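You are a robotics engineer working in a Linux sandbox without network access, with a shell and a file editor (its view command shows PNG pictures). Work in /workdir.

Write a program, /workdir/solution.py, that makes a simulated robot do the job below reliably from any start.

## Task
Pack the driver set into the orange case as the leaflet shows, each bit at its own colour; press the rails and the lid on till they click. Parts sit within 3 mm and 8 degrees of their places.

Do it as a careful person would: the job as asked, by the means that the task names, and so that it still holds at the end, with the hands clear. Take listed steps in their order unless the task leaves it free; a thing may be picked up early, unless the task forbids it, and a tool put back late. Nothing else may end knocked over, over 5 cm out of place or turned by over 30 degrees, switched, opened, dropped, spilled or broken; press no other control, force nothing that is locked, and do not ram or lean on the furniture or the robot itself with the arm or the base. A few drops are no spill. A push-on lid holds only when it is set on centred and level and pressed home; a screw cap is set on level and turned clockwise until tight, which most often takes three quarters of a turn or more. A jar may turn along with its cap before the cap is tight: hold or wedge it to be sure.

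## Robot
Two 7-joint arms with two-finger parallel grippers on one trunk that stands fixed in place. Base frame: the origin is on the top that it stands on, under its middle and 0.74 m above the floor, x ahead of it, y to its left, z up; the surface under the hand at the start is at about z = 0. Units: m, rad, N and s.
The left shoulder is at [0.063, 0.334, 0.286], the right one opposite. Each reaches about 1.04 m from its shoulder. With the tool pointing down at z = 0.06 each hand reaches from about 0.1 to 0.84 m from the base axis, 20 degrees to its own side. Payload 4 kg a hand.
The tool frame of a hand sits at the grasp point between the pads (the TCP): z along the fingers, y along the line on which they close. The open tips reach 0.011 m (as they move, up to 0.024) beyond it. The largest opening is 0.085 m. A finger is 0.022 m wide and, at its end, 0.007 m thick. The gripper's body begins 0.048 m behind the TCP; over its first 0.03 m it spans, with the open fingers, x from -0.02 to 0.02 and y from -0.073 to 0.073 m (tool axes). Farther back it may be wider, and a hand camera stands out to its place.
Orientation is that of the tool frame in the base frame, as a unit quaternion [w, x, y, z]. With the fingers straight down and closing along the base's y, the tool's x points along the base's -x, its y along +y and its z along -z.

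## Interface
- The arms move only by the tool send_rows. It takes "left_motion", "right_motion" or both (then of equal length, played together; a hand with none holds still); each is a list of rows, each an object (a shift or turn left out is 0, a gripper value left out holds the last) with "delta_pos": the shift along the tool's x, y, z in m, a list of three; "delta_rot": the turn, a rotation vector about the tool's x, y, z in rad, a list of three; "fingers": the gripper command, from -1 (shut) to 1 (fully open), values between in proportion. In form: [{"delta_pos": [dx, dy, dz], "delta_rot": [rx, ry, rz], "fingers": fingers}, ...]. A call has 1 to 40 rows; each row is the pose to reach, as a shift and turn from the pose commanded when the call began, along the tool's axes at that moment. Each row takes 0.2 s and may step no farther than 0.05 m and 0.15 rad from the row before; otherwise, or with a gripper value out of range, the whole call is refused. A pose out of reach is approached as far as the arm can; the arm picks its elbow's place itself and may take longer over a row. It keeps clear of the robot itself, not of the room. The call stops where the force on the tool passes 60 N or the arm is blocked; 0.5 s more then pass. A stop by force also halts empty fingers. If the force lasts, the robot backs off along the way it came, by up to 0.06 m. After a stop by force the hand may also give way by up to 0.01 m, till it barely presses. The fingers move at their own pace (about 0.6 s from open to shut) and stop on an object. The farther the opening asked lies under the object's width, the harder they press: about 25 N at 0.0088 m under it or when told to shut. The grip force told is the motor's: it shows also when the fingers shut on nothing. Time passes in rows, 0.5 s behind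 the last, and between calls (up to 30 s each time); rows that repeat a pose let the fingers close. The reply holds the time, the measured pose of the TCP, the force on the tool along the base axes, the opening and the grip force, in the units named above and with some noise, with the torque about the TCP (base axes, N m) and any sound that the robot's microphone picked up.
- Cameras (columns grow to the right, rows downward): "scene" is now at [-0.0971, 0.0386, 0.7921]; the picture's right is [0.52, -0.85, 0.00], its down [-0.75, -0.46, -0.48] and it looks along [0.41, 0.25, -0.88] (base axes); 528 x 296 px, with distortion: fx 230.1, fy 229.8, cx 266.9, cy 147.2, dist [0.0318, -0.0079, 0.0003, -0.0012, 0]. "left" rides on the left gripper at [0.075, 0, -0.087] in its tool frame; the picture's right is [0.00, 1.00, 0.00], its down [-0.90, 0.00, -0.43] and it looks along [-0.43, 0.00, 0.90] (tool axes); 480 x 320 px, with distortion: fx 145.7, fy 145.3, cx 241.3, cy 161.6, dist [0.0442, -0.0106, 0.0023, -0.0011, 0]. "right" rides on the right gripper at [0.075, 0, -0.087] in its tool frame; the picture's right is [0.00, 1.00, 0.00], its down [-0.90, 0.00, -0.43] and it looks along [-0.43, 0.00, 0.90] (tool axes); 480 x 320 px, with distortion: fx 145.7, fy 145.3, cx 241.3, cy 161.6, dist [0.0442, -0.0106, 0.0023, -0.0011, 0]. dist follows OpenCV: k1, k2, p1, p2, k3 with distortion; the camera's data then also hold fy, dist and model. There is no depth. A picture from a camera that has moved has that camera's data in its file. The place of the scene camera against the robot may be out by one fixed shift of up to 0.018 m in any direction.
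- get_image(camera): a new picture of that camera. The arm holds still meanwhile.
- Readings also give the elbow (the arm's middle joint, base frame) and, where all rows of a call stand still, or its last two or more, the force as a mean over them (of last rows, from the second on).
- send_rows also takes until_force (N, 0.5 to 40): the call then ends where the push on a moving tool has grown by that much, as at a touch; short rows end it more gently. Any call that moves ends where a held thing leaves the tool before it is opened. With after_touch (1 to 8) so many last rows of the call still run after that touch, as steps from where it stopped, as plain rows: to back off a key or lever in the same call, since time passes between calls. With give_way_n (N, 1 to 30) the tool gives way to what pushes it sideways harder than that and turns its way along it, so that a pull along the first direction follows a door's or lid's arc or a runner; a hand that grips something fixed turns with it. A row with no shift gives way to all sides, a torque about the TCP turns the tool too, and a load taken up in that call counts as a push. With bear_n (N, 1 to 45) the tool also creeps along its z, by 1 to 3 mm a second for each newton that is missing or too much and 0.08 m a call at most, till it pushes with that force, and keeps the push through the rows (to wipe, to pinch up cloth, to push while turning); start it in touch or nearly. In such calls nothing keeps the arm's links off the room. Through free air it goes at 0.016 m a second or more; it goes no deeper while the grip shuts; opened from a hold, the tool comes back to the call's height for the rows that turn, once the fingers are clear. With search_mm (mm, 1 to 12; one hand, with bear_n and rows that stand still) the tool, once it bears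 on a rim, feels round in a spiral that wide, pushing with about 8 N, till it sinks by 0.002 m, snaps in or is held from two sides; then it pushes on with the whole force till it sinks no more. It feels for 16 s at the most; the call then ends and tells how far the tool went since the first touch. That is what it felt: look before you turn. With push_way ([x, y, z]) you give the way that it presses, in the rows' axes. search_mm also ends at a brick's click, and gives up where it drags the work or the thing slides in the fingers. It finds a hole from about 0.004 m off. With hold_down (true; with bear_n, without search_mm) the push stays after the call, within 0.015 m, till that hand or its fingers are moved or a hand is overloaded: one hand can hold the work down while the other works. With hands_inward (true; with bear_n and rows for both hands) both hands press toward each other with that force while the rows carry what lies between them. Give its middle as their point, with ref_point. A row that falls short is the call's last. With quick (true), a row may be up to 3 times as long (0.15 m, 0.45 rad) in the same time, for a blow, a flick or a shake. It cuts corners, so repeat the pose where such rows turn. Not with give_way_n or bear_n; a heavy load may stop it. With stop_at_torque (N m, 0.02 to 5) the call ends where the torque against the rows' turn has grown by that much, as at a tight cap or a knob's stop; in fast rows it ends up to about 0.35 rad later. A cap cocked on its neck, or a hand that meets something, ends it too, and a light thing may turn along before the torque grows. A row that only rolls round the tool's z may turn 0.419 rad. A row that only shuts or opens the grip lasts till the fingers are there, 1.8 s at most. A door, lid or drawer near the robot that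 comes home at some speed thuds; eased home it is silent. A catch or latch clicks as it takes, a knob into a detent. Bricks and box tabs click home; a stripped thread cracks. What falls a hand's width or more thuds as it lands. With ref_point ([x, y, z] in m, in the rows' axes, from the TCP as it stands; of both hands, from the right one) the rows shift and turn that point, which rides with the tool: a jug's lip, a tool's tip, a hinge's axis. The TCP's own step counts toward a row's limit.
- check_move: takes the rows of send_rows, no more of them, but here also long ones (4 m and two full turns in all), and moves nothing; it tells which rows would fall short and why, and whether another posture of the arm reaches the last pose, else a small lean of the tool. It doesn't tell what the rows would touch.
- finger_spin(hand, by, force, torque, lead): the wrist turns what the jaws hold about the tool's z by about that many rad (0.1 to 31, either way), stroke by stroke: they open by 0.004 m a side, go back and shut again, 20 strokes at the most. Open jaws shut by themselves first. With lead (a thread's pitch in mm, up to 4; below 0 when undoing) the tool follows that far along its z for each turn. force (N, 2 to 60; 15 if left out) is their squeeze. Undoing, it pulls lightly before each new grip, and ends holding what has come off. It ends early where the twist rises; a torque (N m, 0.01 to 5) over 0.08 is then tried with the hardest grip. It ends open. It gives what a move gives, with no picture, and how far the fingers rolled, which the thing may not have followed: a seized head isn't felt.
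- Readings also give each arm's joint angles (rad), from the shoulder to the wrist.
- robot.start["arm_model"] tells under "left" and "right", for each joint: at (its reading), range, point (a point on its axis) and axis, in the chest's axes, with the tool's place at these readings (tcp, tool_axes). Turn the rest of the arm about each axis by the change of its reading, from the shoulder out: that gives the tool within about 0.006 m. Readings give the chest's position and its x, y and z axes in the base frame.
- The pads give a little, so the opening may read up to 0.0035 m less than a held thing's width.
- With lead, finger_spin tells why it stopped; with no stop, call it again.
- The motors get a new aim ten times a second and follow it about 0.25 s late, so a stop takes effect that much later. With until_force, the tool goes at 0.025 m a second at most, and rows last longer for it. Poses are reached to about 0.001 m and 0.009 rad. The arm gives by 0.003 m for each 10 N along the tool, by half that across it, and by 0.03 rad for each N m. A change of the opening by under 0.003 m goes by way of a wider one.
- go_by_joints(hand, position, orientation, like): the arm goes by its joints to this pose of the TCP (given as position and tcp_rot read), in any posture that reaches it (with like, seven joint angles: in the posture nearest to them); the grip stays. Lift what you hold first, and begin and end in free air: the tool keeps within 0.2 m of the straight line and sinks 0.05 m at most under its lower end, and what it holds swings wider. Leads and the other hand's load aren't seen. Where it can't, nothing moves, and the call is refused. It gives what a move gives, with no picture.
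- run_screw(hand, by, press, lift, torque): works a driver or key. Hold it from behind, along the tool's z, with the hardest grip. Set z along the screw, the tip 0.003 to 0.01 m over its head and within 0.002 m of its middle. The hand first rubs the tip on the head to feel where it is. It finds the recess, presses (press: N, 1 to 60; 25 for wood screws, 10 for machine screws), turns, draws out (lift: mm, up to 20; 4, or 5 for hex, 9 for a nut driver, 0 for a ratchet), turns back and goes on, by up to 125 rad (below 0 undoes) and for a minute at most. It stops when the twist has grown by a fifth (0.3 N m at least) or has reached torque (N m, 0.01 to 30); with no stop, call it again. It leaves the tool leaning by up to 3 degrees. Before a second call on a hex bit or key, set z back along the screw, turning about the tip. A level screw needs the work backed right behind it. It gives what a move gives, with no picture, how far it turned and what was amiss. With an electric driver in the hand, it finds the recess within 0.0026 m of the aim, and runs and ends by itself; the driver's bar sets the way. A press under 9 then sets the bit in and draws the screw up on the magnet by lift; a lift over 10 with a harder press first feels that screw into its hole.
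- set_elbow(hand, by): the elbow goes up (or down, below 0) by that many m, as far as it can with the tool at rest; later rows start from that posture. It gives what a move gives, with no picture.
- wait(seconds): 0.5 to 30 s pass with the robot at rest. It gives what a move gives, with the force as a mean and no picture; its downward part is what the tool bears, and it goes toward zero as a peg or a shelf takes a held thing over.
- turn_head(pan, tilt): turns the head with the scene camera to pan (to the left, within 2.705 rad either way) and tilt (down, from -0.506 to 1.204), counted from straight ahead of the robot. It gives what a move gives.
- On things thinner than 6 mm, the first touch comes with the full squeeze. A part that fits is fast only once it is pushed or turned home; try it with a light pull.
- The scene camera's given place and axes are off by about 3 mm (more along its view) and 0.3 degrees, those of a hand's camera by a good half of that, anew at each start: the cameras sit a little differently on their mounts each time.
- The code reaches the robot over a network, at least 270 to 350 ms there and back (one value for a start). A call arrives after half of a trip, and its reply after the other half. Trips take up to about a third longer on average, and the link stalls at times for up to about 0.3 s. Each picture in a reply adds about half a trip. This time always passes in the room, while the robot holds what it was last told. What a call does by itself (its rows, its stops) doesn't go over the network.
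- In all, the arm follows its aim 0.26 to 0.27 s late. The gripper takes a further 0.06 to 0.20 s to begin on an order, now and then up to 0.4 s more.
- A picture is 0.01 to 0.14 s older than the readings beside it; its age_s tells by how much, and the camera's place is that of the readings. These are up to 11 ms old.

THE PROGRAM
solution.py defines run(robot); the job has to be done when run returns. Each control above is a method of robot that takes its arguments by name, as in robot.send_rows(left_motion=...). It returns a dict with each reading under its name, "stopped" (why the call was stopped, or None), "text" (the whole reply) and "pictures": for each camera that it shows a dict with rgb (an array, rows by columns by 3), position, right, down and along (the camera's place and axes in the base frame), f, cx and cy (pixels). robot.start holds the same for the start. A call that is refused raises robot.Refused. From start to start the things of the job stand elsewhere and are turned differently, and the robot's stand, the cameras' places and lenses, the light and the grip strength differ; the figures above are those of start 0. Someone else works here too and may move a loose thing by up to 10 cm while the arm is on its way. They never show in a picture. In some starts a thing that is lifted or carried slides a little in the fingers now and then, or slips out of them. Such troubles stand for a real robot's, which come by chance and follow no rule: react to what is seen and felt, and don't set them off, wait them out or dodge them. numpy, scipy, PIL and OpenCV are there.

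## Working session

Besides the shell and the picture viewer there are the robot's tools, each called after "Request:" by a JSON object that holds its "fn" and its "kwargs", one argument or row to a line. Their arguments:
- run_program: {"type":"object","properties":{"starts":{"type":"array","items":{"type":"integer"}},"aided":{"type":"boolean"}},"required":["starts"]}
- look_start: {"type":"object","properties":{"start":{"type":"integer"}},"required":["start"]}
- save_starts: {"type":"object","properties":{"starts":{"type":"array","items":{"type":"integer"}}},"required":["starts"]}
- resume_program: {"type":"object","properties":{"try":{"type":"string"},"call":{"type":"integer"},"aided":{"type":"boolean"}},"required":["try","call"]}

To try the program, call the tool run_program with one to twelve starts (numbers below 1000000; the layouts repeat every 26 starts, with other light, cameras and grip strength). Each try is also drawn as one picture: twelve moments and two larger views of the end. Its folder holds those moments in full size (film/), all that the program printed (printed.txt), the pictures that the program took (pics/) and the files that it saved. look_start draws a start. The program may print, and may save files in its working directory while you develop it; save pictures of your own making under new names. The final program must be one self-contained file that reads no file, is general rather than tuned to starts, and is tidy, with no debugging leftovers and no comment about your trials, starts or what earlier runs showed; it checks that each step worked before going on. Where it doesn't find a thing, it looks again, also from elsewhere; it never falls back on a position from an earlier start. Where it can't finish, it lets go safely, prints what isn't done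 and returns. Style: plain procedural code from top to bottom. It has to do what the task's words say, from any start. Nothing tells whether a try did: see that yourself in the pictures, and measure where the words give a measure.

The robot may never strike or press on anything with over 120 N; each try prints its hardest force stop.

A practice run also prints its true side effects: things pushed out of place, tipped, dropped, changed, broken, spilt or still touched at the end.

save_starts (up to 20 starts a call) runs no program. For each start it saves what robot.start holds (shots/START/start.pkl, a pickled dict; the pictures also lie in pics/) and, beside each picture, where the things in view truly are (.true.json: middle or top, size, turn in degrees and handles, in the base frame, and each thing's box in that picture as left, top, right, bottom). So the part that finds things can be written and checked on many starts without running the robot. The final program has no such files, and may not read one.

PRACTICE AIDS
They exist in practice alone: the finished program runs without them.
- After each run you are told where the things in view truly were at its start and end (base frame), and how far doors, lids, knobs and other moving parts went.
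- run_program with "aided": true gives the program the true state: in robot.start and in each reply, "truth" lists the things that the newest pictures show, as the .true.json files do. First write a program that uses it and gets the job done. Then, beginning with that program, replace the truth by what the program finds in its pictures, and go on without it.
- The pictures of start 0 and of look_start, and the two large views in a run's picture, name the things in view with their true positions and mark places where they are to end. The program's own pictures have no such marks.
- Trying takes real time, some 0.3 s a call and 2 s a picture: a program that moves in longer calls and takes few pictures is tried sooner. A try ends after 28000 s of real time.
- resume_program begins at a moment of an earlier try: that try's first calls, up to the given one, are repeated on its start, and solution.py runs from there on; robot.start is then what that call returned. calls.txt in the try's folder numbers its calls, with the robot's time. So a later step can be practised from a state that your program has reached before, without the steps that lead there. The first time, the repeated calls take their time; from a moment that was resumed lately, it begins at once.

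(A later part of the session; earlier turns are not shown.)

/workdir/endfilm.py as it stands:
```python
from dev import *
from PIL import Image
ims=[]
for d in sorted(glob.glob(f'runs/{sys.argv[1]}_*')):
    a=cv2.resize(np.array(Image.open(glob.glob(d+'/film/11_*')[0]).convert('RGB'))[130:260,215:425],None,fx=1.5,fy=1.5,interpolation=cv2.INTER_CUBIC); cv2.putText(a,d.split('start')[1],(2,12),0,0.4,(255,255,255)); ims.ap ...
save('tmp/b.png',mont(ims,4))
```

```bash
cd /workdir && cat src/s3_motion.py; cat dev.py; cat t84.py; cat expo.py
```

```text
# ---------------------------------------------------------------- the arms and the room

SHOULDERS = {"left": np.array([0.06, 0.33, 0.286]), "right": np.array([0.06, -0.33, 0.286])}
UPPER_ARM, FOREARM, WRIST_TO_TCP = 0.4208, 0.3143, 0.3095
TCP_TO_TIP = 0.024
LOOKING_GAP = 0.03  # the fingers' opening for views that are compared with each other
MOST_BUMPS = 4  # after so many blocked moves the map of the room is no longer trusted
CAMERA_IN_TOOL = np.array([0.075, 0, -0.087])
CAMERA_AXES = np.array([(0, 1, 0), (-0.9026, 0, -0.4305), (-0.4305, 0, 0.9026)])  # right, down, along
UP = np.array([0, 0, 1.0])
BENCH_BOX = (-UP, np.eye(3), (2, 2, 1), 0)

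# What is known during a run: the robot, its last readings, the poses of the things, and so on.
known = {}


def tool_axes(yaw, pitch=0.0):
    """Fingers down, the hand's camera looking along yaw; pitch swings the fingertips that way."""
    c, s = np.cos(pitch), np.sin(pitch)
    return about_z(yaw) @ np.array([[-c, 0, s], [0, 1, 0], [-s, 0, -c]])


def joints_for(hand, position, axes):
    """The joint angles of the elbow-up posture at a tool pose, or None if it is out of reach."""
    wrist = position - WRIST_TO_TCP * axes[:, 2] - SHOULDERS[hand]
    span = np.linalg.norm(wrist)
    if not 0.25 < span < 0.728 or np.hypot(*wrist[:2]) < 0.12:
        return None
    azimuth = np.arctan2(wrist[1], wrist[0])
    elbow = np.arccos((span ** 2 - UPPER_ARM ** 2 - FOREARM ** 2) / (2 * UPPER_ARM * FOREARM))
    shoulder = np.arccos(wrist[2] / span) - np.arctan2(FOREARM * np.sin(elbow), UPPER_ARM + FOREARM * np.cos(elbow))
    c, s = np.cos(shoulder + elbow), np.sin(shoulder + elbow)
    rest = np.array([[c, 0, -s], [0, 1, 0], [s, 0, c]]) @ about_z(-azimuth) @ axes * (-1, -1, 1)
    side = np.sign(SHOULDERS[hand][1])
    joints = np.array([-side * azimuth, shoulder, 0, elbow, side * np.arctan2(rest[1, 2], rest[0, 2]),
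                       np.arccos(np.clip(rest[2, 2], -1, 1)), side * np.arctan2(rest[2, 1], -rest[2, 0])])
    return joints if (abs(joints) < (2.3, 2.1, 1, 2.52, 2.0, 2.0, 2.92)).all() else None


def arm_at(hand, joints):
    """The tool's position and axes, and the places of the seven joints, at these joint angles."""
    model = known["robot"].start["arm_model"][hand]
    turn, shift, places = np.eye(3), np.array(known["readings"]["chest position"]), []
    for axis, point, angle in zip(np.array(model["axis"]), np.array(model["point"]), joints - model["at"]):
        places.append(turn @ point + shift)
        step = cv2.Rodrigues(axis * angle)[0]
        shift, turn = shift + turn @ (point - step @ point), turn @ step
    return turn @ model["tcp"] + shift, turn @ np.transpose(model["tool_axes"]), np.array(places)


def hand_balls(opening):
    """The hand as balls (x, y, z, radius) in the tool frame."""
    pad = opening / 2
    side = np.array([(0.0075, pad + 0.0035, 0.0205, 0.0035), (-0.0075, pad + 0.0035, 0.0205, 0.0035),
                     (0.005, pad + 0.006, 0.008, 0.006), (-0.005, pad + 0.006, 0.008, 0.006),
                     (0, pad + 0.011, -0.012, 0.015), (0, 0.6 * pad + 0.028, -0.035, 0.018),
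                     (0, 0.2 * pad + 0.046, -0.06, 0.021), (0, 0.02, -0.07, 0.023), (0.06, 0.026, -0.152, 0.028)])
    middle = [(0, 0, -0.115, 0.045), (-0.035, 0, -0.1, 0.023), (0.08, 0, -0.1, 0.024), (0.05, 0, -0.11, 0.025),
              (0, 0, -0.18, 0.048), (0, 0, -0.24, 0.048), (0, 0, -0.31, 0.055)]
    return np.vstack([side, side * (1, -1, 1, 1), middle])


def box_around(pose, corners):
    """A box as (centre, axes, half sizes, rounding) round corners given in the pose's frame."""
    low, high = corners.min(0), corners.max(0)
    return to_world(pose, (low + high) / 2), about_z(pose[3]), (high - low) / 2, 0.0


def ball_boxes(position, axes, balls):
    return [(position + axes @ ball[:3], np.eye(3), np.zeros(3), ball[3]) for ball in balls]


def robot_boxes():
    """The camera mast, the arms' columns and a hand that is out of use."""
    pieces = [((0, 0, 0.01), (0.03, 0.03, 0), 0.025), ((-0.01, 0, 0.07), (0.06, 0.02, 0.05), 0.012),
              ((-0.07, 0, 0.45), (0.05, 0, 0.35), 0.03)]
    for hand, (x, y, z) in SHOULDERS.items():
        pieces += [((x, y, z / 2), (0, 0, z / 2), 0.05), ((x, y, z), (0, 0, 0.05), 0.072)]
        pieces += [(reading(hand, "position") + 0.2 * UP, (0, 0, 0.15), 0.1)] * (hand not in known["arms"])
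    return [(centre, np.eye(3), halves, rounding) for centre, halves, rounding in pieces]


def room_boxes(leaflets, wall):
    boxes = [box_around(wall, np.array([(0, -2, -1), (1, 2, 2)]))]
    for pose in leaflets:
        lean = about_z(pose[3]) @ Rotation.from_euler("y", LEAFLET_LEAN).as_matrix()
        boxes += [(pose[:3] + lean @ (0.08, 0, 0.16), lean, (0.08, 0.21, 0.162), 0.004)]
    return boxes


def boxes_of(name):
    slender = name in ("lid", "extension", "ratchet", "driver") or name in BIT_COLOURS and name in known["strayed"]
    pieces = [[solid] for solid in shape_of(name)] if slender else [shape_of(name)]
    return [box_around(known["poses"][name], corners_of(piece)) for piece in pieces]


def thing_boxes(*but):
    """Boxes round the things of the job, except the named ones."""
    return [box for name in known["poses"] if name not in but for box in boxes_of(name)]


def stacked(boxes):
    return [np.array(column, float) for column in zip(*boxes)]


def obstacles(*but, also=()):
    return stacked([*known["fixed"], *known["clutter"], *thing_boxes(*but), *also])


def distances(boxes, points):
    """How far each point is from the nearest box."""
    centres, axes, halves, roundings = boxes
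    out = abs(np.einsum("pbi,bij->pbj", points[:, None] - centres, axes)) - halves
    return (np.linalg.norm(np.maximum(out, 0), axis=2) + np.minimum(out.max(2), 0) - roundings).min(1)


def clearance(boxes, position, axes, balls):
    """The least room round the hand; the fingers themselves may come right down to the bench."""
    centres = position + balls[:, :3] @ axes.T
    over_bench = (centres[:, 2] - balls[:, 3])[balls[:, 3] > 0.016]
    return min((distances(boxes, centres) - balls[:, 3]).min(), over_bench.min())


# ---------------------------------------------------------------- moving


def note(reply, hand=None):
    """Keep the readings, and which catches hold: a snap or a pop comes from the one nearest to the moving hand."""
    known["readings"].update(reply)
    heard = " ".join(line for line in reply["text"].splitlines() if line.startswith("heard"))
    for sound in re.findall("snap|pop", heard):
        catches = [name for name in CATCHES if name in (*known["packed"], known["held"])
                   and (name in known["caught"]) == (sound == "pop")]
        if hand and catches:
            gaps = [place_of(name, known["poses"]["case"])[:3] - reading(hand, "position") for name in catches]
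            known["caught"] ^= {catches[np.linalg.norm(gaps, axis=1).argmin()]}
    return reply


def reading(hand, what):
    return np.array(known["readings"][f"{hand}_{what}"], float)


def tool_pose(hand):
    return reading(hand, "position"), Rotation.from_quat(np.roll(reading(hand, "tcp_rot"), -1)).as_matrix()


def glide(hand, position=None, axes=None, opening=None, step=0.02, hold=0, **options):
    """Move the tool along a straight line, set the fingers' opening, and stay for `hold` more rows."""
    start, frame = known["aims"][hand]
    position, axes = start if position is None else position, frame if axes is None else axes
    way, turn = position - start, Rotation.from_matrix(frame.T @ axes).as_rotvec()
    count = min(40, 1 + int(max(np.linalg.norm(way) / step, np.linalg.norm(turn) / 0.1)))
    shares = np.minimum(np.arange(1, count + hold + 1) / count, 1)
    rows = [{"delta_pos": list(way @ frame * share), "delta_rot": list(turn * share)} for share in shares]
    if opening is not None:
        rows[0]["fingers"] = float(np.clip(opening / 0.0425 - 1, -1, 1))
    stopped = note(known["robot"].send_rows(**{f"{hand}_motion": rows}, **options), hand)["stopped"]
    if stopped and "row's line" not in stopped:
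        position, axes = tool_pose(hand)
    elif stopped:
        position = start + way * ((reading(hand, "position") - start) @ way) / (way @ way + 1e-12)
    elif "bear_n" in options:
        position = reading(hand, "position")
    known["aims"][hand] = position, axes
    return not stopped


def swing(hand, position, axes, joints):
    """Move by the joints, in pieces whose arcs keep near the straight line; tells whether the tool got there."""
    robot, halfway = known["robot"], (reading(hand, "joint angles") + joints) / 2
    start, middle = reading(hand, "position"), arm_at(hand, halfway)[:2]
    if np.linalg.norm(middle[0] - (start + position) / 2) > 0.12 or middle[0][2] < min(start[2], position[2]) - 0.025:
        return swing(hand, *middle, halfway) and swing(hand, position, axes, joints)
    reply = note(robot.go_by_joints(hand=hand, position=list(position), like=list(joints),
                                    orientation=list(np.roll(Rotation.from_matrix(axes).as_quat(), 1))), hand)
    known["aims"][hand] = tool_pose(hand) if reply["stopped"] else (position, axes)
    known["bumps"] += bool(reply["stopped"]) and "left the tool" not in reply["stopped"]
    return not reply["stopped"]


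def forearm_room(hand, joints, boxes):
    places = arm_at(hand, joints)[2]
    return distances(boxes, np.linspace(places[3], places[5], 6)).min() - 0.055


def swing_is_clear(hand, start, end, boxes, balls, ends):
    """Whether hand and forearm keep their distance between two postures; near the ends of the way less will do."""
    for share in np.linspace(0, 1, 4 + int(abs(end - start)[:6].max() / 0.03 + abs(end - start)[6] / 0.15))[1:]:
        joints = start + share * (end - start)
        position, axes, _ = arm_at(hand, joints)
        wanted = np.min([rooms - 0.004 + 0.1 * np.linalg.norm(position - point) for point, rooms in ends], 0)
        rooms = clearance(boxes, position, axes, balls), forearm_room(hand, joints, boxes)
        if (rooms < np.minimum(wanted, 0.02)).any():
            return False
    return True


def raised(hand, position, axes, by):
    """A tool pose higher up, drawn toward the shoulder where the arm would not reach it."""
    wrist = position + by * UP - WRIST_TO_TCP * axes[:, 2] - SHOULDERS[hand]
    spare = 1 - np.sqrt(max(0.72 ** 2 - wrist[2] ** 2, 0)) / np.hypot(*wrist[:2])
    return position + by * UP - max(spare, 0) * wrist * (1, 1, 0), axes


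def other_hand(hand):
    return "left" if hand == "right" else "right"


def park(hand, also=()):
    """Swing an arm that is in use out to its own side."""
    side = np.sign(SHOULDERS[hand][1])
    position = np.array([0.06, 0.68 * side, 0.32])
    parked = hand not in known["arms"] or np.linalg.norm(reading(hand, "position") - position) < 0.02
    return parked or route(hand, position, tool_axes(-side * np.pi / 2), also)


def route(hand, position, axes, also=()):
    """Take the hand, and what it holds, to a pose by the lowest way that has room."""
    boxes = obstacles(known["held"], also=[BENCH_BOX, *also])
    balls = np.vstack([hand_balls(reading(hand, "gripper_width")), known["load"]])
    here, start, end = tool_pose(hand), reading(hand, "joint angles"), joints_for(hand, position, axes)
    ends = [(pose[0], np.array([clearance(boxes, *pose, balls), forearm_room(hand, joints, boxes)]))
            for pose, joints in ((here, start), ((position, axes), end))]
    ways = [[]]
    for by in (0.04, 0.08, 0.14, 0.22, 0.3):
        first, last = raised(hand, *here, by), raised(hand, position, axes, by)
        ways += [[first], [last], [first, last]]
        for yaw in (2.0, np.pi, -2.0):
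            middle = SHOULDERS[hand] * (1, 0.6, 0) + (0.26, 0, 0.14 + by), tool_axes(yaw)
            ways += [[middle], [first, middle, last]]
    for way in ways:
        stops = way + [(position, axes)]
        postures = [reading(hand, "joint angles")] + [joints_for(hand, *stop) for stop in stops]
        if all(posture is not None for posture in postures) and all(
                swing_is_clear(hand, a, b, boxes, balls, ends) for a, b in zip(postures, postures[1:])):
            with contextlib.suppress(known["robot"].Refused):
                return all(swing(hand, *stop, posture) for stop, posture in zip(stops, postures[1:]))
    return False


def travel(hand, position, axes):
    """Like route, after the other arm has got out of the way."""
    known["hand"] = hand
    return known["bumps"] < MOST_BUMPS and park(other_hand(hand)) and route(hand, position, axes)


def effort(hand, joints):
    """A small cost for changing hands and for turning the joints far."""
    return 0.4 * (hand != known["hand"]) + 0.05 * abs(joints - reading(hand, "joint angles")).max()


# ---------------------------------------------------------------- looking


def clear_range(view, gap):
    """How deep a hand camera sees in each direction, past its fingers and up to the fixed things."""
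    rays = raster((-1.8, -1.3), (1.81, 1.31), 1, 0.02)
    x, y = abs(rays[..., 0]), rays[..., 1]
    depth = np.where((y < 0.06 + 0.5 * np.maximum(x - 0.6, 0)) | ((y < 0.3) & (x < (gap / 2 - 0.003) / 0.135)), 9.0, 0)
    for centre, axes, half, rounding in known["fixed"]:
        start, way = (view["eye"] - centre) @ axes, rays @ view["axes"] @ axes + 1e-12
        faces = [(side * np.add(half, 0.9 * rounding) - start) / way for side in (-1, 1)]
        enters, leaves = np.minimum(*faces).max(-1), np.maximum(*faces).min(-1)
        depth = np.where((0 < enters) & (enters < leaves), np.minimum(depth, enters + 0.025), depth)
    return depth


def snap(camera):
    """A new view. A hand camera's reported place is first brought in line with the hand's own readings."""
    picture = known["robot"].get_image(camera=camera)["pictures"][camera]
    view = make_view(picture, camera, known["hues"].setdefault(camera, np.zeros((50, 50))))
    if camera == "scene":
        return view
    position, axes = tool_pose(camera)
    known["biases"][camera].append(np.r_[position + axes @ CAMERA_IN_TOOL - view["eye"],
                                         Rotation.from_matrix(axes @ CAMERA_AXES.T @ view["axes"]).as_rotvec()])
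    bias = np.median(known["biases"][camera], 0)
    view.update(eye=view["eye"] + bias[:3], axes=Rotation.from_rotvec(bias[3:]).apply(view["axes"]))
    view["range"] = clear_range(view, 0 if known["held"] else reading(camera, "gripper_width"))
    view["tool"] = known["aims"][camera]
    return remount(view, known["mounts"][camera])


def look_at(point, distance, hand=None, yaw=None, slant=0.08):
    """A hand camera's view of a point from as steeply above as there is room for; hand and yaw are wishes."""
    boxes, screens = obstacles(known["held"]), stacked(known["fixed"] + thing_boxes(known["held"]))
    options = []
    for arm, turn, pitch, tip, aside in itertools.product(
            [known["hand"]] if known["held"] else known["arms"], np.arange(-5, 7) * np.pi / 6,
            (0, -0.3, 0.3, -0.6, 0.6), (slant, 0.3), (0, -0.3, 0.3)):
        axes = tool_axes(turn + (yaw or 0), pitch)
        sight = axes @ (-tip, aside, 1) / np.linalg.norm((tip, aside, 1))
        position = point - distance * sight - axes @ CAMERA_IN_TOOL
        position = position - sight * max(0.105 - position[2], 0) / -sight[2]
        joints = joints_for(arm, position, axes)
        if joints is not None:
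            cost = 2.5 * np.arccos(-sight[2]) + 2 * abs(pitch) + effort(arm, joints)
            cost += (hand not in (None, arm)) * 3 + (yaw is not None) * 0.9 * abs(turn)
            options.append((cost, arm, position, axes, sight))
    for _, arm, position, axes, sight in sorted(options, key=lambda option: option[0]):
        balls = np.vstack([hand_balls(reading(arm, "gripper_width")), known["load"]])
        line_of_sight = point - np.linspace(0.08, distance, 8)[:, None] * sight
        if clearance(boxes, position, axes, balls) > 0.015 and distances(screens, line_of_sight).min() > 0.01:
            if travel(arm, position, axes):
                return snap(arm)
    return None
import sys,glob,pickle,time,re
import cam
from cam import save,mont
for f in sorted(glob.glob('/workdir/%s/s*.py'%__import__('os').environ.get('SRC','src'))): exec(compile(open(f).read(),f,'exec'))
np.set_printoptions(precision=2,suppress=True,linewidth=200)
NM={'orange driver case':'case','eight millimetre socket':'socket 8','ten millimetre socket':'socket 10','twelve millimetre socket':'socket 12','fourteen millimetre socket':'socket 14','seventeen millimetre socket':'socket 17','extension bar':'extension','teal bit driver':'driver','long bit rail':'long rail','short bit rail':'short rail','clear case lid':'lid','long beech block':'block'}
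def nm(n): return NM.get(n,n.replace(' collar bit',''))
def tp(t): return np.array([*t['centre'][:2],t['foot_top_z'][0],np.radians(t['yaw'])])
def vlog(run):
    out=[]
    for p in cam.log(run):
        v=make_view(p,p['hand']); t=p['tag'].split(':'); v['tag']=t[0]; v['name']=nm(t[-1]); v['truth']={nm(k):t for k,t in p['truth'].items()}; v['st']=p['st']; out.append(v)
    return out
def u8(a): return np.clip(a,0,255).astype(np.uint8)
def pair(v,solids,pose,hx,hy,level,cell,ground=WOOD):
    pl=raster((-hx,-hy),(hx,hy),level,cell); a=u8(sample(v,to_world(pose,pl))[0]); b=u8(paint(solids,to_local(pose,v['eye']),pl,ground))
    e=cv2.Canny(b,30,60)>0; c=a.copy(); c[e]=c[e]//2+np.uint8([0,127,127]); return c[::-1]
def Lazy(v): return v
def at(v):
    "restore state at view v and give it its range"
    import copy; known.clear(); known.update(copy.deepcopy(v['state'])); known.setdefault('unfound',[])
    if 'range' not in v: v['range']=clear_range(v,0 if known['held'] else reading(v['camera'],'gripper_width'))
    return v
def rawlog(run):
    f=open(f'runs/{run}/out.pkl','rb'); L=[]
    while True:
        try: x=pickle.load(f)
        except Exception: return L
        if isinstance(x,list): return x
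        L.append(x)
def plog(run):
    out=[]; L=rawlog(run)
    if run<'013':
        pos={int(m[1]):np.array(eval(m[2])) for m in re.finditer(r'# (\d+) \S+ [lr] \S+ (\[.*?\])',open(f'runs/{run}/printed.txt').read())}
        for h in('left','right'):
            b=np.median([pos[p['call']-1]-0.0302*p['down']-0.1108*p['along']-p['position'] for p in L if p['hand']==h and p['tag'] in('cal','survey')],0)
            for p in L:
                if p['hand']==h: p['position']=p['position']+b
    H={h:np.zeros((50,50)) for h in('left','right','scene')}
    for p in L:
        v=make_view(p,p['hand'],H[p['hand']]); t=p['tag'].split(':'); v['tag']=t[0]; v['name']=t[-1]
        for k in ('truth','stack','call','poses','eye','axes','state','tool'):
            if k in p: v[k]=p[k]
        if 'state' in p and p['hand']!='scene': v=Lazy(v)
        out.append(v)
    return out
def setup(run):
    M,T=pickle.load(open('tmp/cal.pkl','rb'))[run]; V=[remount(v,M[v['camera']]) for v in plog(run)]
    sc=[v for v in V if v['tag']=='scene']; L=find_leaflets(sc); w=find_wall(sc,max(l[0] for l in L)+0.17)
    known.clear(); known.update(poses={},fixed=robot_boxes()+room_boxes(L,w),clutter=[],rests={},packed=[],held=None,failures=[],hand='left',fallen=set())
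    for v in V:
        if v['camera']!='scene': v['range']=clear_range(v,0.03)
    return V,[v for v in V if v['tag']=='survey'],T,L,w
RUNS=list(pickle.load(open('tmp/cal.pkl','rb')))
def pmap(f,xs):
    import multiprocessing; cv2.setNumThreads(1)
    with multiprocessing.Pool(2) as p: return p.map(f,xs,1)
def falls(fn='tmp/f26.pkl'):
    F=pickle.load(open(fn,'rb'))
    for f in F:
        for k in('re','old','close'):
            for v in f[k]: v['rgb']=np.float32(v['rgb'])
    return F
def use(f):
    import copy; known.clear(); known.update(copy.deepcopy(f['state']))
def crop(v,c,h=0.035,res=0.0005,label=''):
    c=np.array(c); im=u8(sample(v,raster(c[:2]-h,c[:2]+h-res/2,c[2],res))[0])[::-1].copy(); cv2.putText(im,label,(0,10),0,0.35,(255,255,255)); return im
import copy
class Fake: start=pickle.load(open('/workdir/shots/0/start.pkl','rb'))
OLD={"upright":(0,0),"tipped":(0,-90),"inverted":(0,-180),"on its left":(-90,0),"on its right":(90,0),"face down":(180,4),"face left":(-90,3),"face right":(90,3),"face half left":(-140,4),"face half right":(140,4)}
def load(s):
    known.clear(); known.update(copy.deepcopy(s)); known['robot']=Fake(); known['rests']={n:OLD.get(r,r) for n,r in known['rests'].items()}
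    for k,x in dict(cleared=[],mirages={},misses=[],unfound=[],arms=list(SHOULDERS),bumps=0,case_view=None).items(): known.setdefault(k,x)
    if 'bench' not in known and 'case' in known['poses']: known['bench']=np.array([0.74,known['poses']['case'][1],0,0])
def at(v):
    load(v['state'])
    if 'range' not in v: v['range']=clear_range(v,0 if known['held'] else reading(v['camera'],'gripper_width'))
    return v
def showplan(r): return r and (r[0],'pitch',[round(float(np.arcsin(-s['axes'][2,0])),2) for s in r[2:]],'cost',[round(float(s['cost']),2) for s in r[2:]],'open %.3f'%r[2]['opening'],r[2]['pose'],r[3]['pose'],r[2]['rest'],r[3]['rest'],'z %.4f'%r[2]['position'][2])
def incase():
    D=pickle.load(open('tmp/in.pkl','rb'))
    for d in D:
        for v in d['views']: v['rgb']=np.float32(v['rgb'])
    return D
from dev import *
np.set_printoptions(precision=3)
r=sys.argv[1]; V=plog(r); T={}
for v in V[:60]:
    for k,t in v['truth'].items(): T.setdefault(k,t)
last=[v for v in V if v['stack'].startswith('explore')][-1]; load(last['state'])
views=[remount({**v,'range':clear_range(v,0.03)},known['mounts'][v['camera']]) for v in V if v['stack'].startswith('explore>survey')]
for n in list(known['poses']):
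    if n!='case': del known['poses'][n]
for name in ("lid", *RAILS, "ratchet", "driver"):
    for s, pose in guesses(name, views, *BENCH, 4)[:1]: remember(name, pose); print(name,'%.2f'%s,end=' ')
find_block(views,list(BIT_COLOURS)); print({n:round(1000*np.hypot(*(p-tp(T[n]))[:2])) for n,p in known['poses'].items() if n in T})
for n in [*SOCKETS,'extension']: remember(n,tp(T[n]))
print([np.r_[b[0][:2],2*b[2]].round(2).tolist() for b in find_clutter(views)])
save('tmp/a.png',mont([u8(V[k]['rgb'][:200]) for k in (4,7,13,16)],2))
from dev import *
from PIL import Image
S={}
for d in sorted(glob.glob('runs/*_start*'))+glob.glob('shots/*'):
    s=int(re.search(r'(\d+)$',d)[1]); F=[glob.glob(d+f'/pics/*{c}.png') for c in('left','right','scene')]
    if all(F): S[s]=[sorted(f)[0] for f in F]
R={}
for s,F in S.items():
    o=[]
    for f in F:
        a=np.float32(Image.open(f).convert('RGB'))[:170]; g=a[...,1]; w=(a[...,0]>1.15*a[...,2])&(g>25)
        o.append((np.percentile(a[...,0][w],70),np.percentile(g[w],70),np.percentile(a[...,2][w],70),(a[...,0][w]>252).mean()))
    R[s]=np.array(o)
pickle.dump(R,open('tmp/expo.pkl','wb')); A=np.array(list(R.values())); K=list(R); print(len(R))
for c in range(3):
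    print('lrs'[c],'G',np.percentile(A[:,c,1],[0,2,10,50,90,98,100]),'| bright',[(K[i],int(A[i,c,1]),round(float(A[i,c,3]),2)) for i in np.argsort(-A[:,c,1])[:7]],'| dark',[(K[i],int(A[i,c,1])) for i in np.argsort(A[:,c,1])[:5]])
```

```bash
cd /workdir && export OMP_NUM_THREADS=1 && python endfilm.py 034; ls runs | tail -30; ls runs/034_start7800
```

```text
032_start323
032_start324
032_start325
032_start326
032_start327
033_start534
033_start535
033_start536
033_start537
033_start538
033_start539
033_start540
033_start541
033_start542
033_start543
033_start544
033_start545
034_start10402
034_start13003
034_start15604
034_start18205
034_start20806
034_start23407
034_start26008
034_start28609
034_start31210
034_start33811
034_start36412
034_start7800
035_start15604
calls.txt
film
film.png
pics
printed.txt
solution.py
```

View /workdir/tmp/b.png

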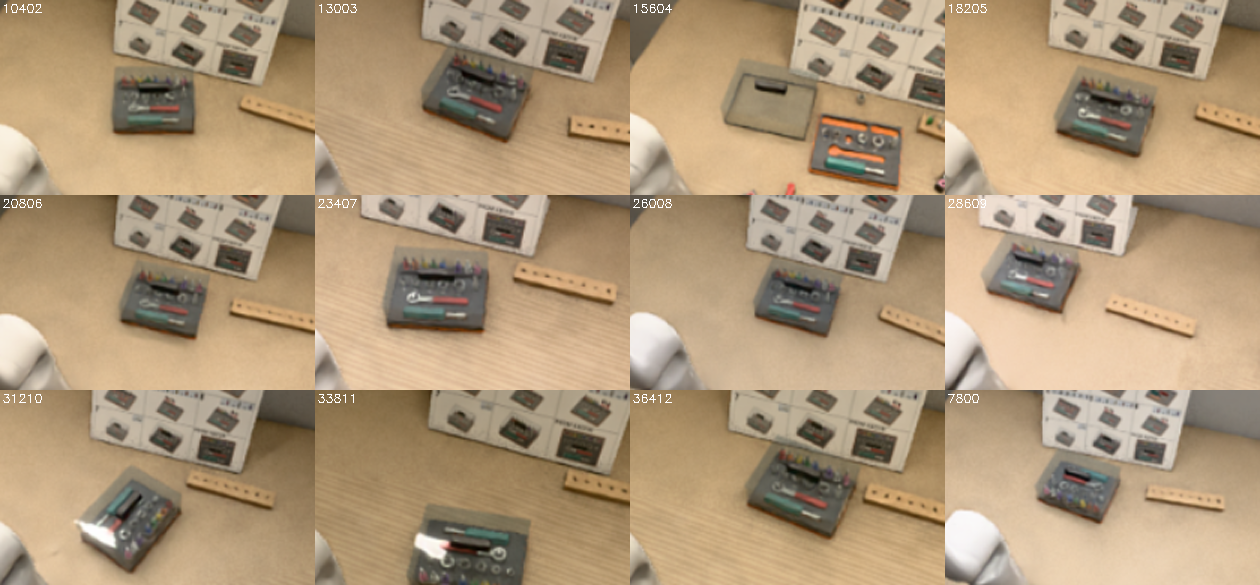

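```bash
cd /workdir && cp src_v33/s2_vision.py src/s2_vision.py && sed -n 1,330p src/s4_find.py
```

```text
# ---------------------------------------------------------------- finding things

# A rest is how a part stands or lies, as turns from upright about x, then y, in degrees. A tipped rail stands on its
# square end, and an overturned ratchet lies with its head raised.
UPRIGHT, TIPPED, INVERTED, FACE_DOWN = (0, 0), (0, -90), (0, -180), (180, 4)
FALLEN_RESTS = {"lid": [], "driver": [], **dict.fromkeys(["extension", *BIT_COLOURS], [TIPPED]),
                "ratchet": [FACE_DOWN, (-90, 3), (90, 3), (-140, 4), (140, 4)],
                **dict.fromkeys(RAILS, [TIPPED, INVERTED, (-90, 0), (90, 0)]),
                **dict.fromkeys(SOCKETS, [TIPPED, INVERTED])}
# The match that a close look must reach for a thing to count as seen, fallen over and upright.
LEAST_MATCH_FALLEN = 0.29
LEAST_MATCH = {"case": 0.5, "lid": 0.33, "ratchet": 0.55, "driver": 0.42, "extension": 0.55,
               **dict.fromkeys(RAILS, 0.4), **dict.fromkeys(SOCKETS, 0.5), **dict.fromkeys(BIT_COLOURS, 0.25)}
# The colour that tells a part from the bench, where it is not steel's.
TINTS = {"lid": BLACK, "ratchet": RED, "driver": TEAL, **dict.fromkeys(RAILS, BLACK), **BIT_COLOURS}


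def is_round(name):
    return name in SOCKETS or name in BIT_COLOURS or name == "extension"


def is_on_its_side(name, rest):
    """Whether a round part lies or leans, so that its yaw matters."""
    return is_round(name) and rest not in (UPRIGHT, INVERTED)


def stands_on_end(name, rest):
    return is_round(name) and rest in (UPRIGHT, INVERTED)


def is_overturned_ratchet(name, rest):
    return name == "ratchet" and abs(rest[0]) > 45


@functools.cache
def rest_frame(name, rest):
    """The shift and the axes that take the upright shape to this way of resting."""
    axes = Rotation.from_euler("xy", rest, degrees=True).as_matrix()
    corners, body = corners_of(SHAPES[name]) @ axes.T, corners_of(SHAPES[name][:4]) @ axes.T
    middle = (body.min(0) + body.max(0)) / 2
    return -np.r_[middle[:2], corners[:, 2].min()] * (rest != UPRIGHT), axes


def shape_of(name, rest=None, fallen=False):
    """A thing's solids as it rests. The side of a rail that faces up catches the light."""
    rest = rest or known["rests"][name]
    fallen = fallen or is_on_its_side(name, rest) or is_overturned_ratchet(name, rest)
    solids = moved((FALLEN_SHAPES if fallen else SHAPES)[name], *rest_frame(name, rest))
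    body = solids[0][1]
    return solids + [(FOAM, body[body[:, 2] > 0.014])] * (fallen and name in RAILS and rest not in (UPRIGHT, TIPPED))


def placed(name, pose, rest):
    return moved(shape_of(name, rest, fallen=True), pose[:3], about_z(pose[3]))


def scene_without(name):
    """The solids of all other known things, in painting order."""
    others = sorted(set(known["poses"]) - {name}, key=lambda other: (known["poses"][other][2], other))
    return [solid for other in others for solid in placed(other, known["poses"][other], known["rests"][other])]


def place_of(name, case):
    """The pose of a part that is packed into a case at that pose."""
    holder, x, y, z, _ = PLACES[name]
    base = case if holder == "case" else place_of(holder, case)
    return np.r_[to_world(base, np.array([x, y, z]) / 1000), base[3]]


def case_with(parts):
    """The case with these parts in their places; of the clear lid only the handle shows."""
    return SHAPES["case"] + [(colour, corners + place_of(name, np.zeros(4))[:3]) for name in PLACES if name in parts
                             for colour, corners in SHAPES[name][-1 if name == "lid" else 0:]]


def remember(name, pose, rest=UPRIGHT):
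    known["poses"][name], known["rests"][name] = pose, rest
    known["clutter"] = [box for box in known["clutter"] if distances(stacked([box]), pose[None, :3] + 0.005 * UP) > 0]
    if name == "case":
        for part in known["packed"]:
            remember(part, place_of(part, pose))


def survey(low, high):
    """Views from above that cover an area of the bench."""
    xs, ys = (np.linspace(a, b, 1 + round((b - a) / 0.19)) for a, b in zip(low, high))
    points = to_world(known["bench"], [(x, y, 0) for row, y in enumerate(ys) for x in xs[::1 if row % 2 else -1]])
    views = [look_at(point, 0.28) for point in points[distances(stacked(known["fixed"]), points) > 0]]
    return [view for view in views if view]


def close_look(name, pose, yaw=None):
    height, distance = (0.07, 0.21) if name in ("lid", "case") else (0.025, 0.165)
    return look_at(pose[:3] + height * UP, distance, yaw=yaw)


def steepest(views, point, count):
    """The views that show a point most nearly from above."""
    showing = [view for view in views if project(view, point)[1]]
    return sorted(showing, key=lambda view: np.hypot(*(view["eye"] - point)[:2]) / view["eye"][2])[:count]


def open_plane(low, high, level, *but):
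    """A raster round an area of the bench, and which of its cells lie in that area with no known thing on them."""
    corners = to_world(known["bench"], list(itertools.product(*zip(low, high), [0])))
    plane = raster(corners.min(0), corners.max(0), level, 0.002)
    coarse = plane[::3, ::3] * (1, 1, 0) + 0.01 * UP
    boxes, within = stacked(known["fixed"] + thing_boxes(*but)), to_local(known["bench"], coarse)[..., :2]
    free = (np.array([distances(boxes, row) for row in coarse]) > 0.002) & ((within > low) & (within < high)).all(-1)
    return plane, np.kron(free, np.ones((3, 3)))[:plane.shape[0], :plane.shape[1]] > 0


def guesses(name, views, low, high, count):
    """The open places where the views show something most like the upright thing, as (score, pose), best first."""
    if not views:
        return []
    solids = case_with(known["packed"]) if name == "case" else SHAPES[name]
    marks, ground = (solids[1:3], solids[0][0]) if name == "lid" else (solids, WOOD)
    plane, free = open_plane(low, high, corners_of(marks)[:, 2].mean(), name, *known["packed"])
    yaws = [0] if is_round(name) else np.linspace(0, np.pi if name == "lid" else 2 * np.pi, 48, endpoint=False)
    scores, turns = likeness_map(views, marks, plane, yaws, ground)
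    scores = scores * free
    found = []
    while len(found) < count and scores.max() > 0.15:
        cell = np.unravel_index(scores.argmax(), scores.shape)
        near, pose = steepest(views, plane[cell], 3), np.r_[plane[cell][:2], 0, turns[cell]]
        if near:
            pose, score = fit(near, solids, pose, reaches=(3, 1, 1))
            found.append((score, pose))
        scores[np.linalg.norm(plane - plane[cell], axis=-1) < 0.022] = 0
    return sorted(found, key=lambda guess: -guess[0])


def oddities(views, low, high, levels, count):
    """Poses of the open places where something small stands out most, best first."""
    plane, free = open_plane(low, high, 0)
    scores = oddity_map(views, plane, levels) * cv2.erode(np.uint8(free), np.ones((5, 5)))
    found = []
    while len(found) < count and scores.max() > 0.6:
        spot = plane[np.unravel_index(scores.argmax(), scores.shape)]
        found.append(np.r_[spot, 0])
        scores[np.linalg.norm(plane - spot, axis=-1) < 0.025] = 0
    return found


def shaft_contrast(view, pose):
    """How clearly a shaft shows in front of the driver's handle."""
    strip = to_world(pose, raster((0.026, -0.008), (0.058, 0.0085), 0.011, 0.001))
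    return abs(np.median(np.diff(features(sample(view, strip)[0]), axis=0), axis=1)).sum()


def supports(name, spot, within):
    """What a part may rest on within this distance of a spot, as (height, colour), the bench first."""
    found = [(0.0, WOOD)]
    for holder in ("block", "case", *RAILS, "lid"):
        if holder != name and holder in known["poses"]:
            box = box_around(known["poses"][holder], corners_of(SHAPES[holder][:3]))
            if distances(stacked([box]), np.r_[spot[:2], box[0][2]][None]) < within:
                found.append((box[0][2] + box[2][2], WOOD if holder in ("block", "lid") else FOAM))
    return found


def is_near_case(spots, within):
    return (abs(to_local(known["poses"]["case"], spots[..., :3])[..., :2]) < CASE_HALVES + within).all(-1)


def may_touch_case(name, spot):
    return is_near_case(spot, 0.015 + np.ptp(corners_of(SHAPES[name]), axis=0).max() / 2)


def has_its_marks(name, views, pose, rest):
    """Whether a bit or the ratchet has its own hue, and the ratchet shows its dark ring only when face up."""
    foot, axes = part_frame(name, pose, rest)

    def colour_round(x, diameter, z):
        ring = foot + prism(disc(x, diameter), z) @ axes.T
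        return np.median(features(sample((steepest(views, ring.mean(0), 1) or views)[0], ring[None])[0][0]), 0)

    def is_hue(wanted, seen):
        hue = complex(*seen[1:])
        errors = {colour: abs(np.angle(hue / complex(*features(rgb)[1:]))) for colour, rgb in BIT_COLOURS.items()}
        return errors[wanted] < min(errors.values()) + 0.15 and abs(hue) > 0.12

    if name == "ratchet":
        top = 0 if is_overturned_ratchet(name, rest) else 16
        ringed = colour_round(-50, 21, top)[0] - colour_round(-50, 13, top)[0] > 0.12
        return is_hue("red", colour_round(10, 6, 8)) and rest[0] != (FACE_DOWN if ringed else UPRIGHT)[0]
    return name not in BIT_COLOURS or is_hue(name, colour_round(0, 9.4, 27))


def least_match(name, rest, views):
    """The match that a thing must reach to count as seen; views from the sides match less well."""
    if rest == UPRIGHT and len(views) == 1:
        return LEAST_MATCH[name]
    return max(LEAST_MATCH_FALLEN, 0.65 * LEAST_MATCH[name] * (rest == UPRIGHT))


def measure(name, views, pose, rest=UPRIGHT):
    """The thing's pose in close views, and by how much its match there exceeds the least one asked.

    One view leaves the height as given.
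    """
    fallen = name in CATCHES and pose[2] > 0.005
    solids = case_with(known["packed"]) if name == "case" else shape_of(name, rest, fallen)
    lying = is_on_its_side(name, rest)
    views = [matte(view) if lying else view for view in views]
    free = [0, 1] + [2] * (len(views) > 1) + [3] * (not stands_on_end(name, rest))
    ground = [colour for level, colour in supports(name, pose, 0) if level < max(pose[2], 0) + 0.013][-1]
    pose, score = fit(views, solids, pose, free, ground)
    if name == "driver":
        reverse = np.r_[to_world(pose, (-0.042, 0, 0)), pose[3] + np.pi]
        if shaft_contrast(views[0], reverse) > shaft_contrast(views[0], pose):
            pose, score = fit(views, solids, reverse, free, ground)
    return pose, score - least_match(name, rest, views) * (0.75 if fallen or ground == FOAM else 1)


def shows_packed(name, view):
    """Over 0 if the view shows the part in its place, under 0 if it shows the place empty."""
    others = [part for part in known["packed"] if part != name]
    corners = corners_of(SHAPES[name]) + place_of(name, np.zeros(4))[:3]
    return preference(view, known["poses"]["case"], corners, case_with(others + [name]), case_with(others))


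def inspect(name):
    """Look closely at a thing where it was last seen; tells whether it is still there."""
    pose, rest = known["poses"][name], known["rests"][name]
    view = close_look(name, pose)
    if view is None:
        return False
    pose, margin = measure(name, [view], pose, rest)
    there = margin > 0 and has_its_marks(name, [view], pose, rest)
    if there:
        remember(name, pose, rest)
    return there


def stands_alone(name, pose):
    """Whether a pose is neither that of a part that looks alike nor one at which the fingers have shut on nothing."""
    taken = [other_pose for other, other_pose in known["poses"].items()
             if other != name and (is_round(other) and is_round(name) or {other, name} == set(RAILS))]
    return all(np.linalg.norm((pose - other)[:3]) > 0.008 for other in taken + known["mirages"].get(name, []))


def find_upright(names, views, low, high):
    """Find one thing, or several sockets, by close looks at the places that the views make likeliest."""
    ranked = sorted((guess for name in names for guess in guesses(name, views, low, high, 4 + len(names))),
                    key=lambda guess: -guess[0])
    spots = [pose for score, pose in ranked if score > 0.5 * LEAST_MATCH[names[0]]]
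    if is_round(names[0]):
        odd = oddities(views, low, high, (0.008, 0.028, 0.05), 10)
        spots = spots + odd if names[0] in SOCKETS else odd + spots
    table, visited = [], []
    for spot in spots:
        if len(table) < len(names) and all(np.hypot(*(spot - other)[:2]) > 0.015 for other in visited):
            visited.append(spot)
            view = close_look(names[0], spot)
            row = [measure(name, [view], spot) for name in names if view]
            if any(margin > 0 and stands_alone(names[0], pose) for pose, margin in row):
                table.append(row)
    if table:
        for row, column in zip(*linear_sum_assignment([[-margin for _, margin in row] for row in table])):
            remember(names[column], table[row][column][0])


def find_block(views, colours):
    """Find the row of collars of these colours, and with it the block; each collar is told by its colour."""
    plane, free = open_plane(*BENCH, 0.03, "block", *colours)
    picture = mosaic(views, plane)[0]
    around = cv2.medianBlur(np.uint8(np.clip(picture, 0, 255)), 15)
    tints = (features(cv2.GaussianBlur(picture, (0, 0), 1.2)) - features(around)) * (0.5, 1, 1) * free[..., None]
    wanted = features([BIT_COLOURS[colour] for colour in colours]) * (0.5, 1, 1)
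    wanted /= np.linalg.norm(wanted, axis=1, keepdims=True)
    fits = np.float32(tints @ wanted.T / np.sqrt((tints ** 2).sum(-1, keepdims=True) + 0.1 ** 2))
    padded = np.pad(np.maximum(fits, 0) ** 4, ((50, 50), (50, 50), (0, 0)))
    holes = np.c_[(np.arange(8) - 3.5) * 0.026, np.zeros(8), np.full(8, 0.008)]
    best = (0,)
    for yaw in np.arange(0, np.pi, 0.025):
        shifts = np.int32(np.round(holes @ about_z(yaw).T / 0.002)) + 50
        layers = [padded[row:row + len(fits), column:column + fits.shape[1]] for column, row, _ in shifts]
        scores = functools.reduce(np.maximum, layers) @ np.full(len(colours), 1 / len(colours), np.float32)
        cell = np.unravel_index(scores.argmax(), scores.shape)
        if scores[cell] > best[0]:
            best = scores[cell], np.r_[plane[cell][:2], 0, yaw], np.array([layer[cell] for layer in layers])
    if best[0] < 0.4:
        return
    _, block, table = best
    remember("block", block)
    for hole, colour in zip(*linear_sum_assignment(table, maximize=True)):
        remember(colours[colour], np.r_[to_world(block, holes[hole]), block[3]])


def find_clutter(views):
    """Boxes round the things on the bench that are no part of the job."""
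    plane, free = open_plane(*BENCH, 0)
    plane, free = plane[::2, ::2], cv2.erode(np.uint8(free), np.ones((11, 11)))[::2, ::2]
    heights = np.zeros(free.shape)
    for level in np.arange(0.01, 0.16, 0.01):
        votes, count = 0, 0.01
        for view in views:
            colours, shown = sample(view, plane + level * UP)
            light, red, yellow = np.moveaxis(features(colours), -1, 0)
            shown &= np.linalg.norm((view["eye"] - plane)[..., :2], axis=-1) < 0.5
            shaded_wood = (light < -0.1) & (0.08 * yellow < red) & (red < 0.4 * yellow)
            odd = ((light < -0.35) | (np.hypot(red, yellow) > 0.17)) & ~shaded_wood
            votes, count = votes + (shown & odd), count + shown
        heights[(votes / count > 0.7) & (count > 2) & (heights > level - 0.025)] = level
    solid = cv2.morphologyEx(np.uint8(heights > 0), cv2.MORPH_CLOSE, np.ones((3, 3)))
    number, labels = cv2.connectedComponents(cv2.morphologyEx(solid * free, cv2.MORPH_OPEN, np.ones((3, 3))))
    boxes = []
    for cells in (labels == label for label in range(1, number)):
        if cells.sum() > 25:
            boxes.append(box_around(np.zeros(4), np.r_[plane[cells], plane[cells] + heights[cells, None] * UP]))
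    return boxes


def calibrate(hand, surveyed):
    """Find how the hand's camera sits on its mount, from views of the case from all sides."""
    case = known["poses"]["case"]
    views = [remount(view, known["mounts"][hand]) for view in steepest(surveyed, case[:3], 3) if view["camera"] == hand]
    for quarter, distance in enumerate((0.17, 0.26, 0.17, 0.26)):
        aside = to_world(case, (0.06 * (quarter % 2), 0, 0.02))
        views.append(look_at(aside, distance, hand, case[3] + quarter * np.pi / 2, slant=0.15))
    views = [view for view in views if view and view["camera"] == hand]
    if len(views) < 3:
        return False
    mount, case = fit_mount(views, SHAPES["case"], case)
    if min(match_edges(remount(view, mount), SHAPES["case"], case, 1)["alike"].mean() for view in views) < 0.4:
        return False
```

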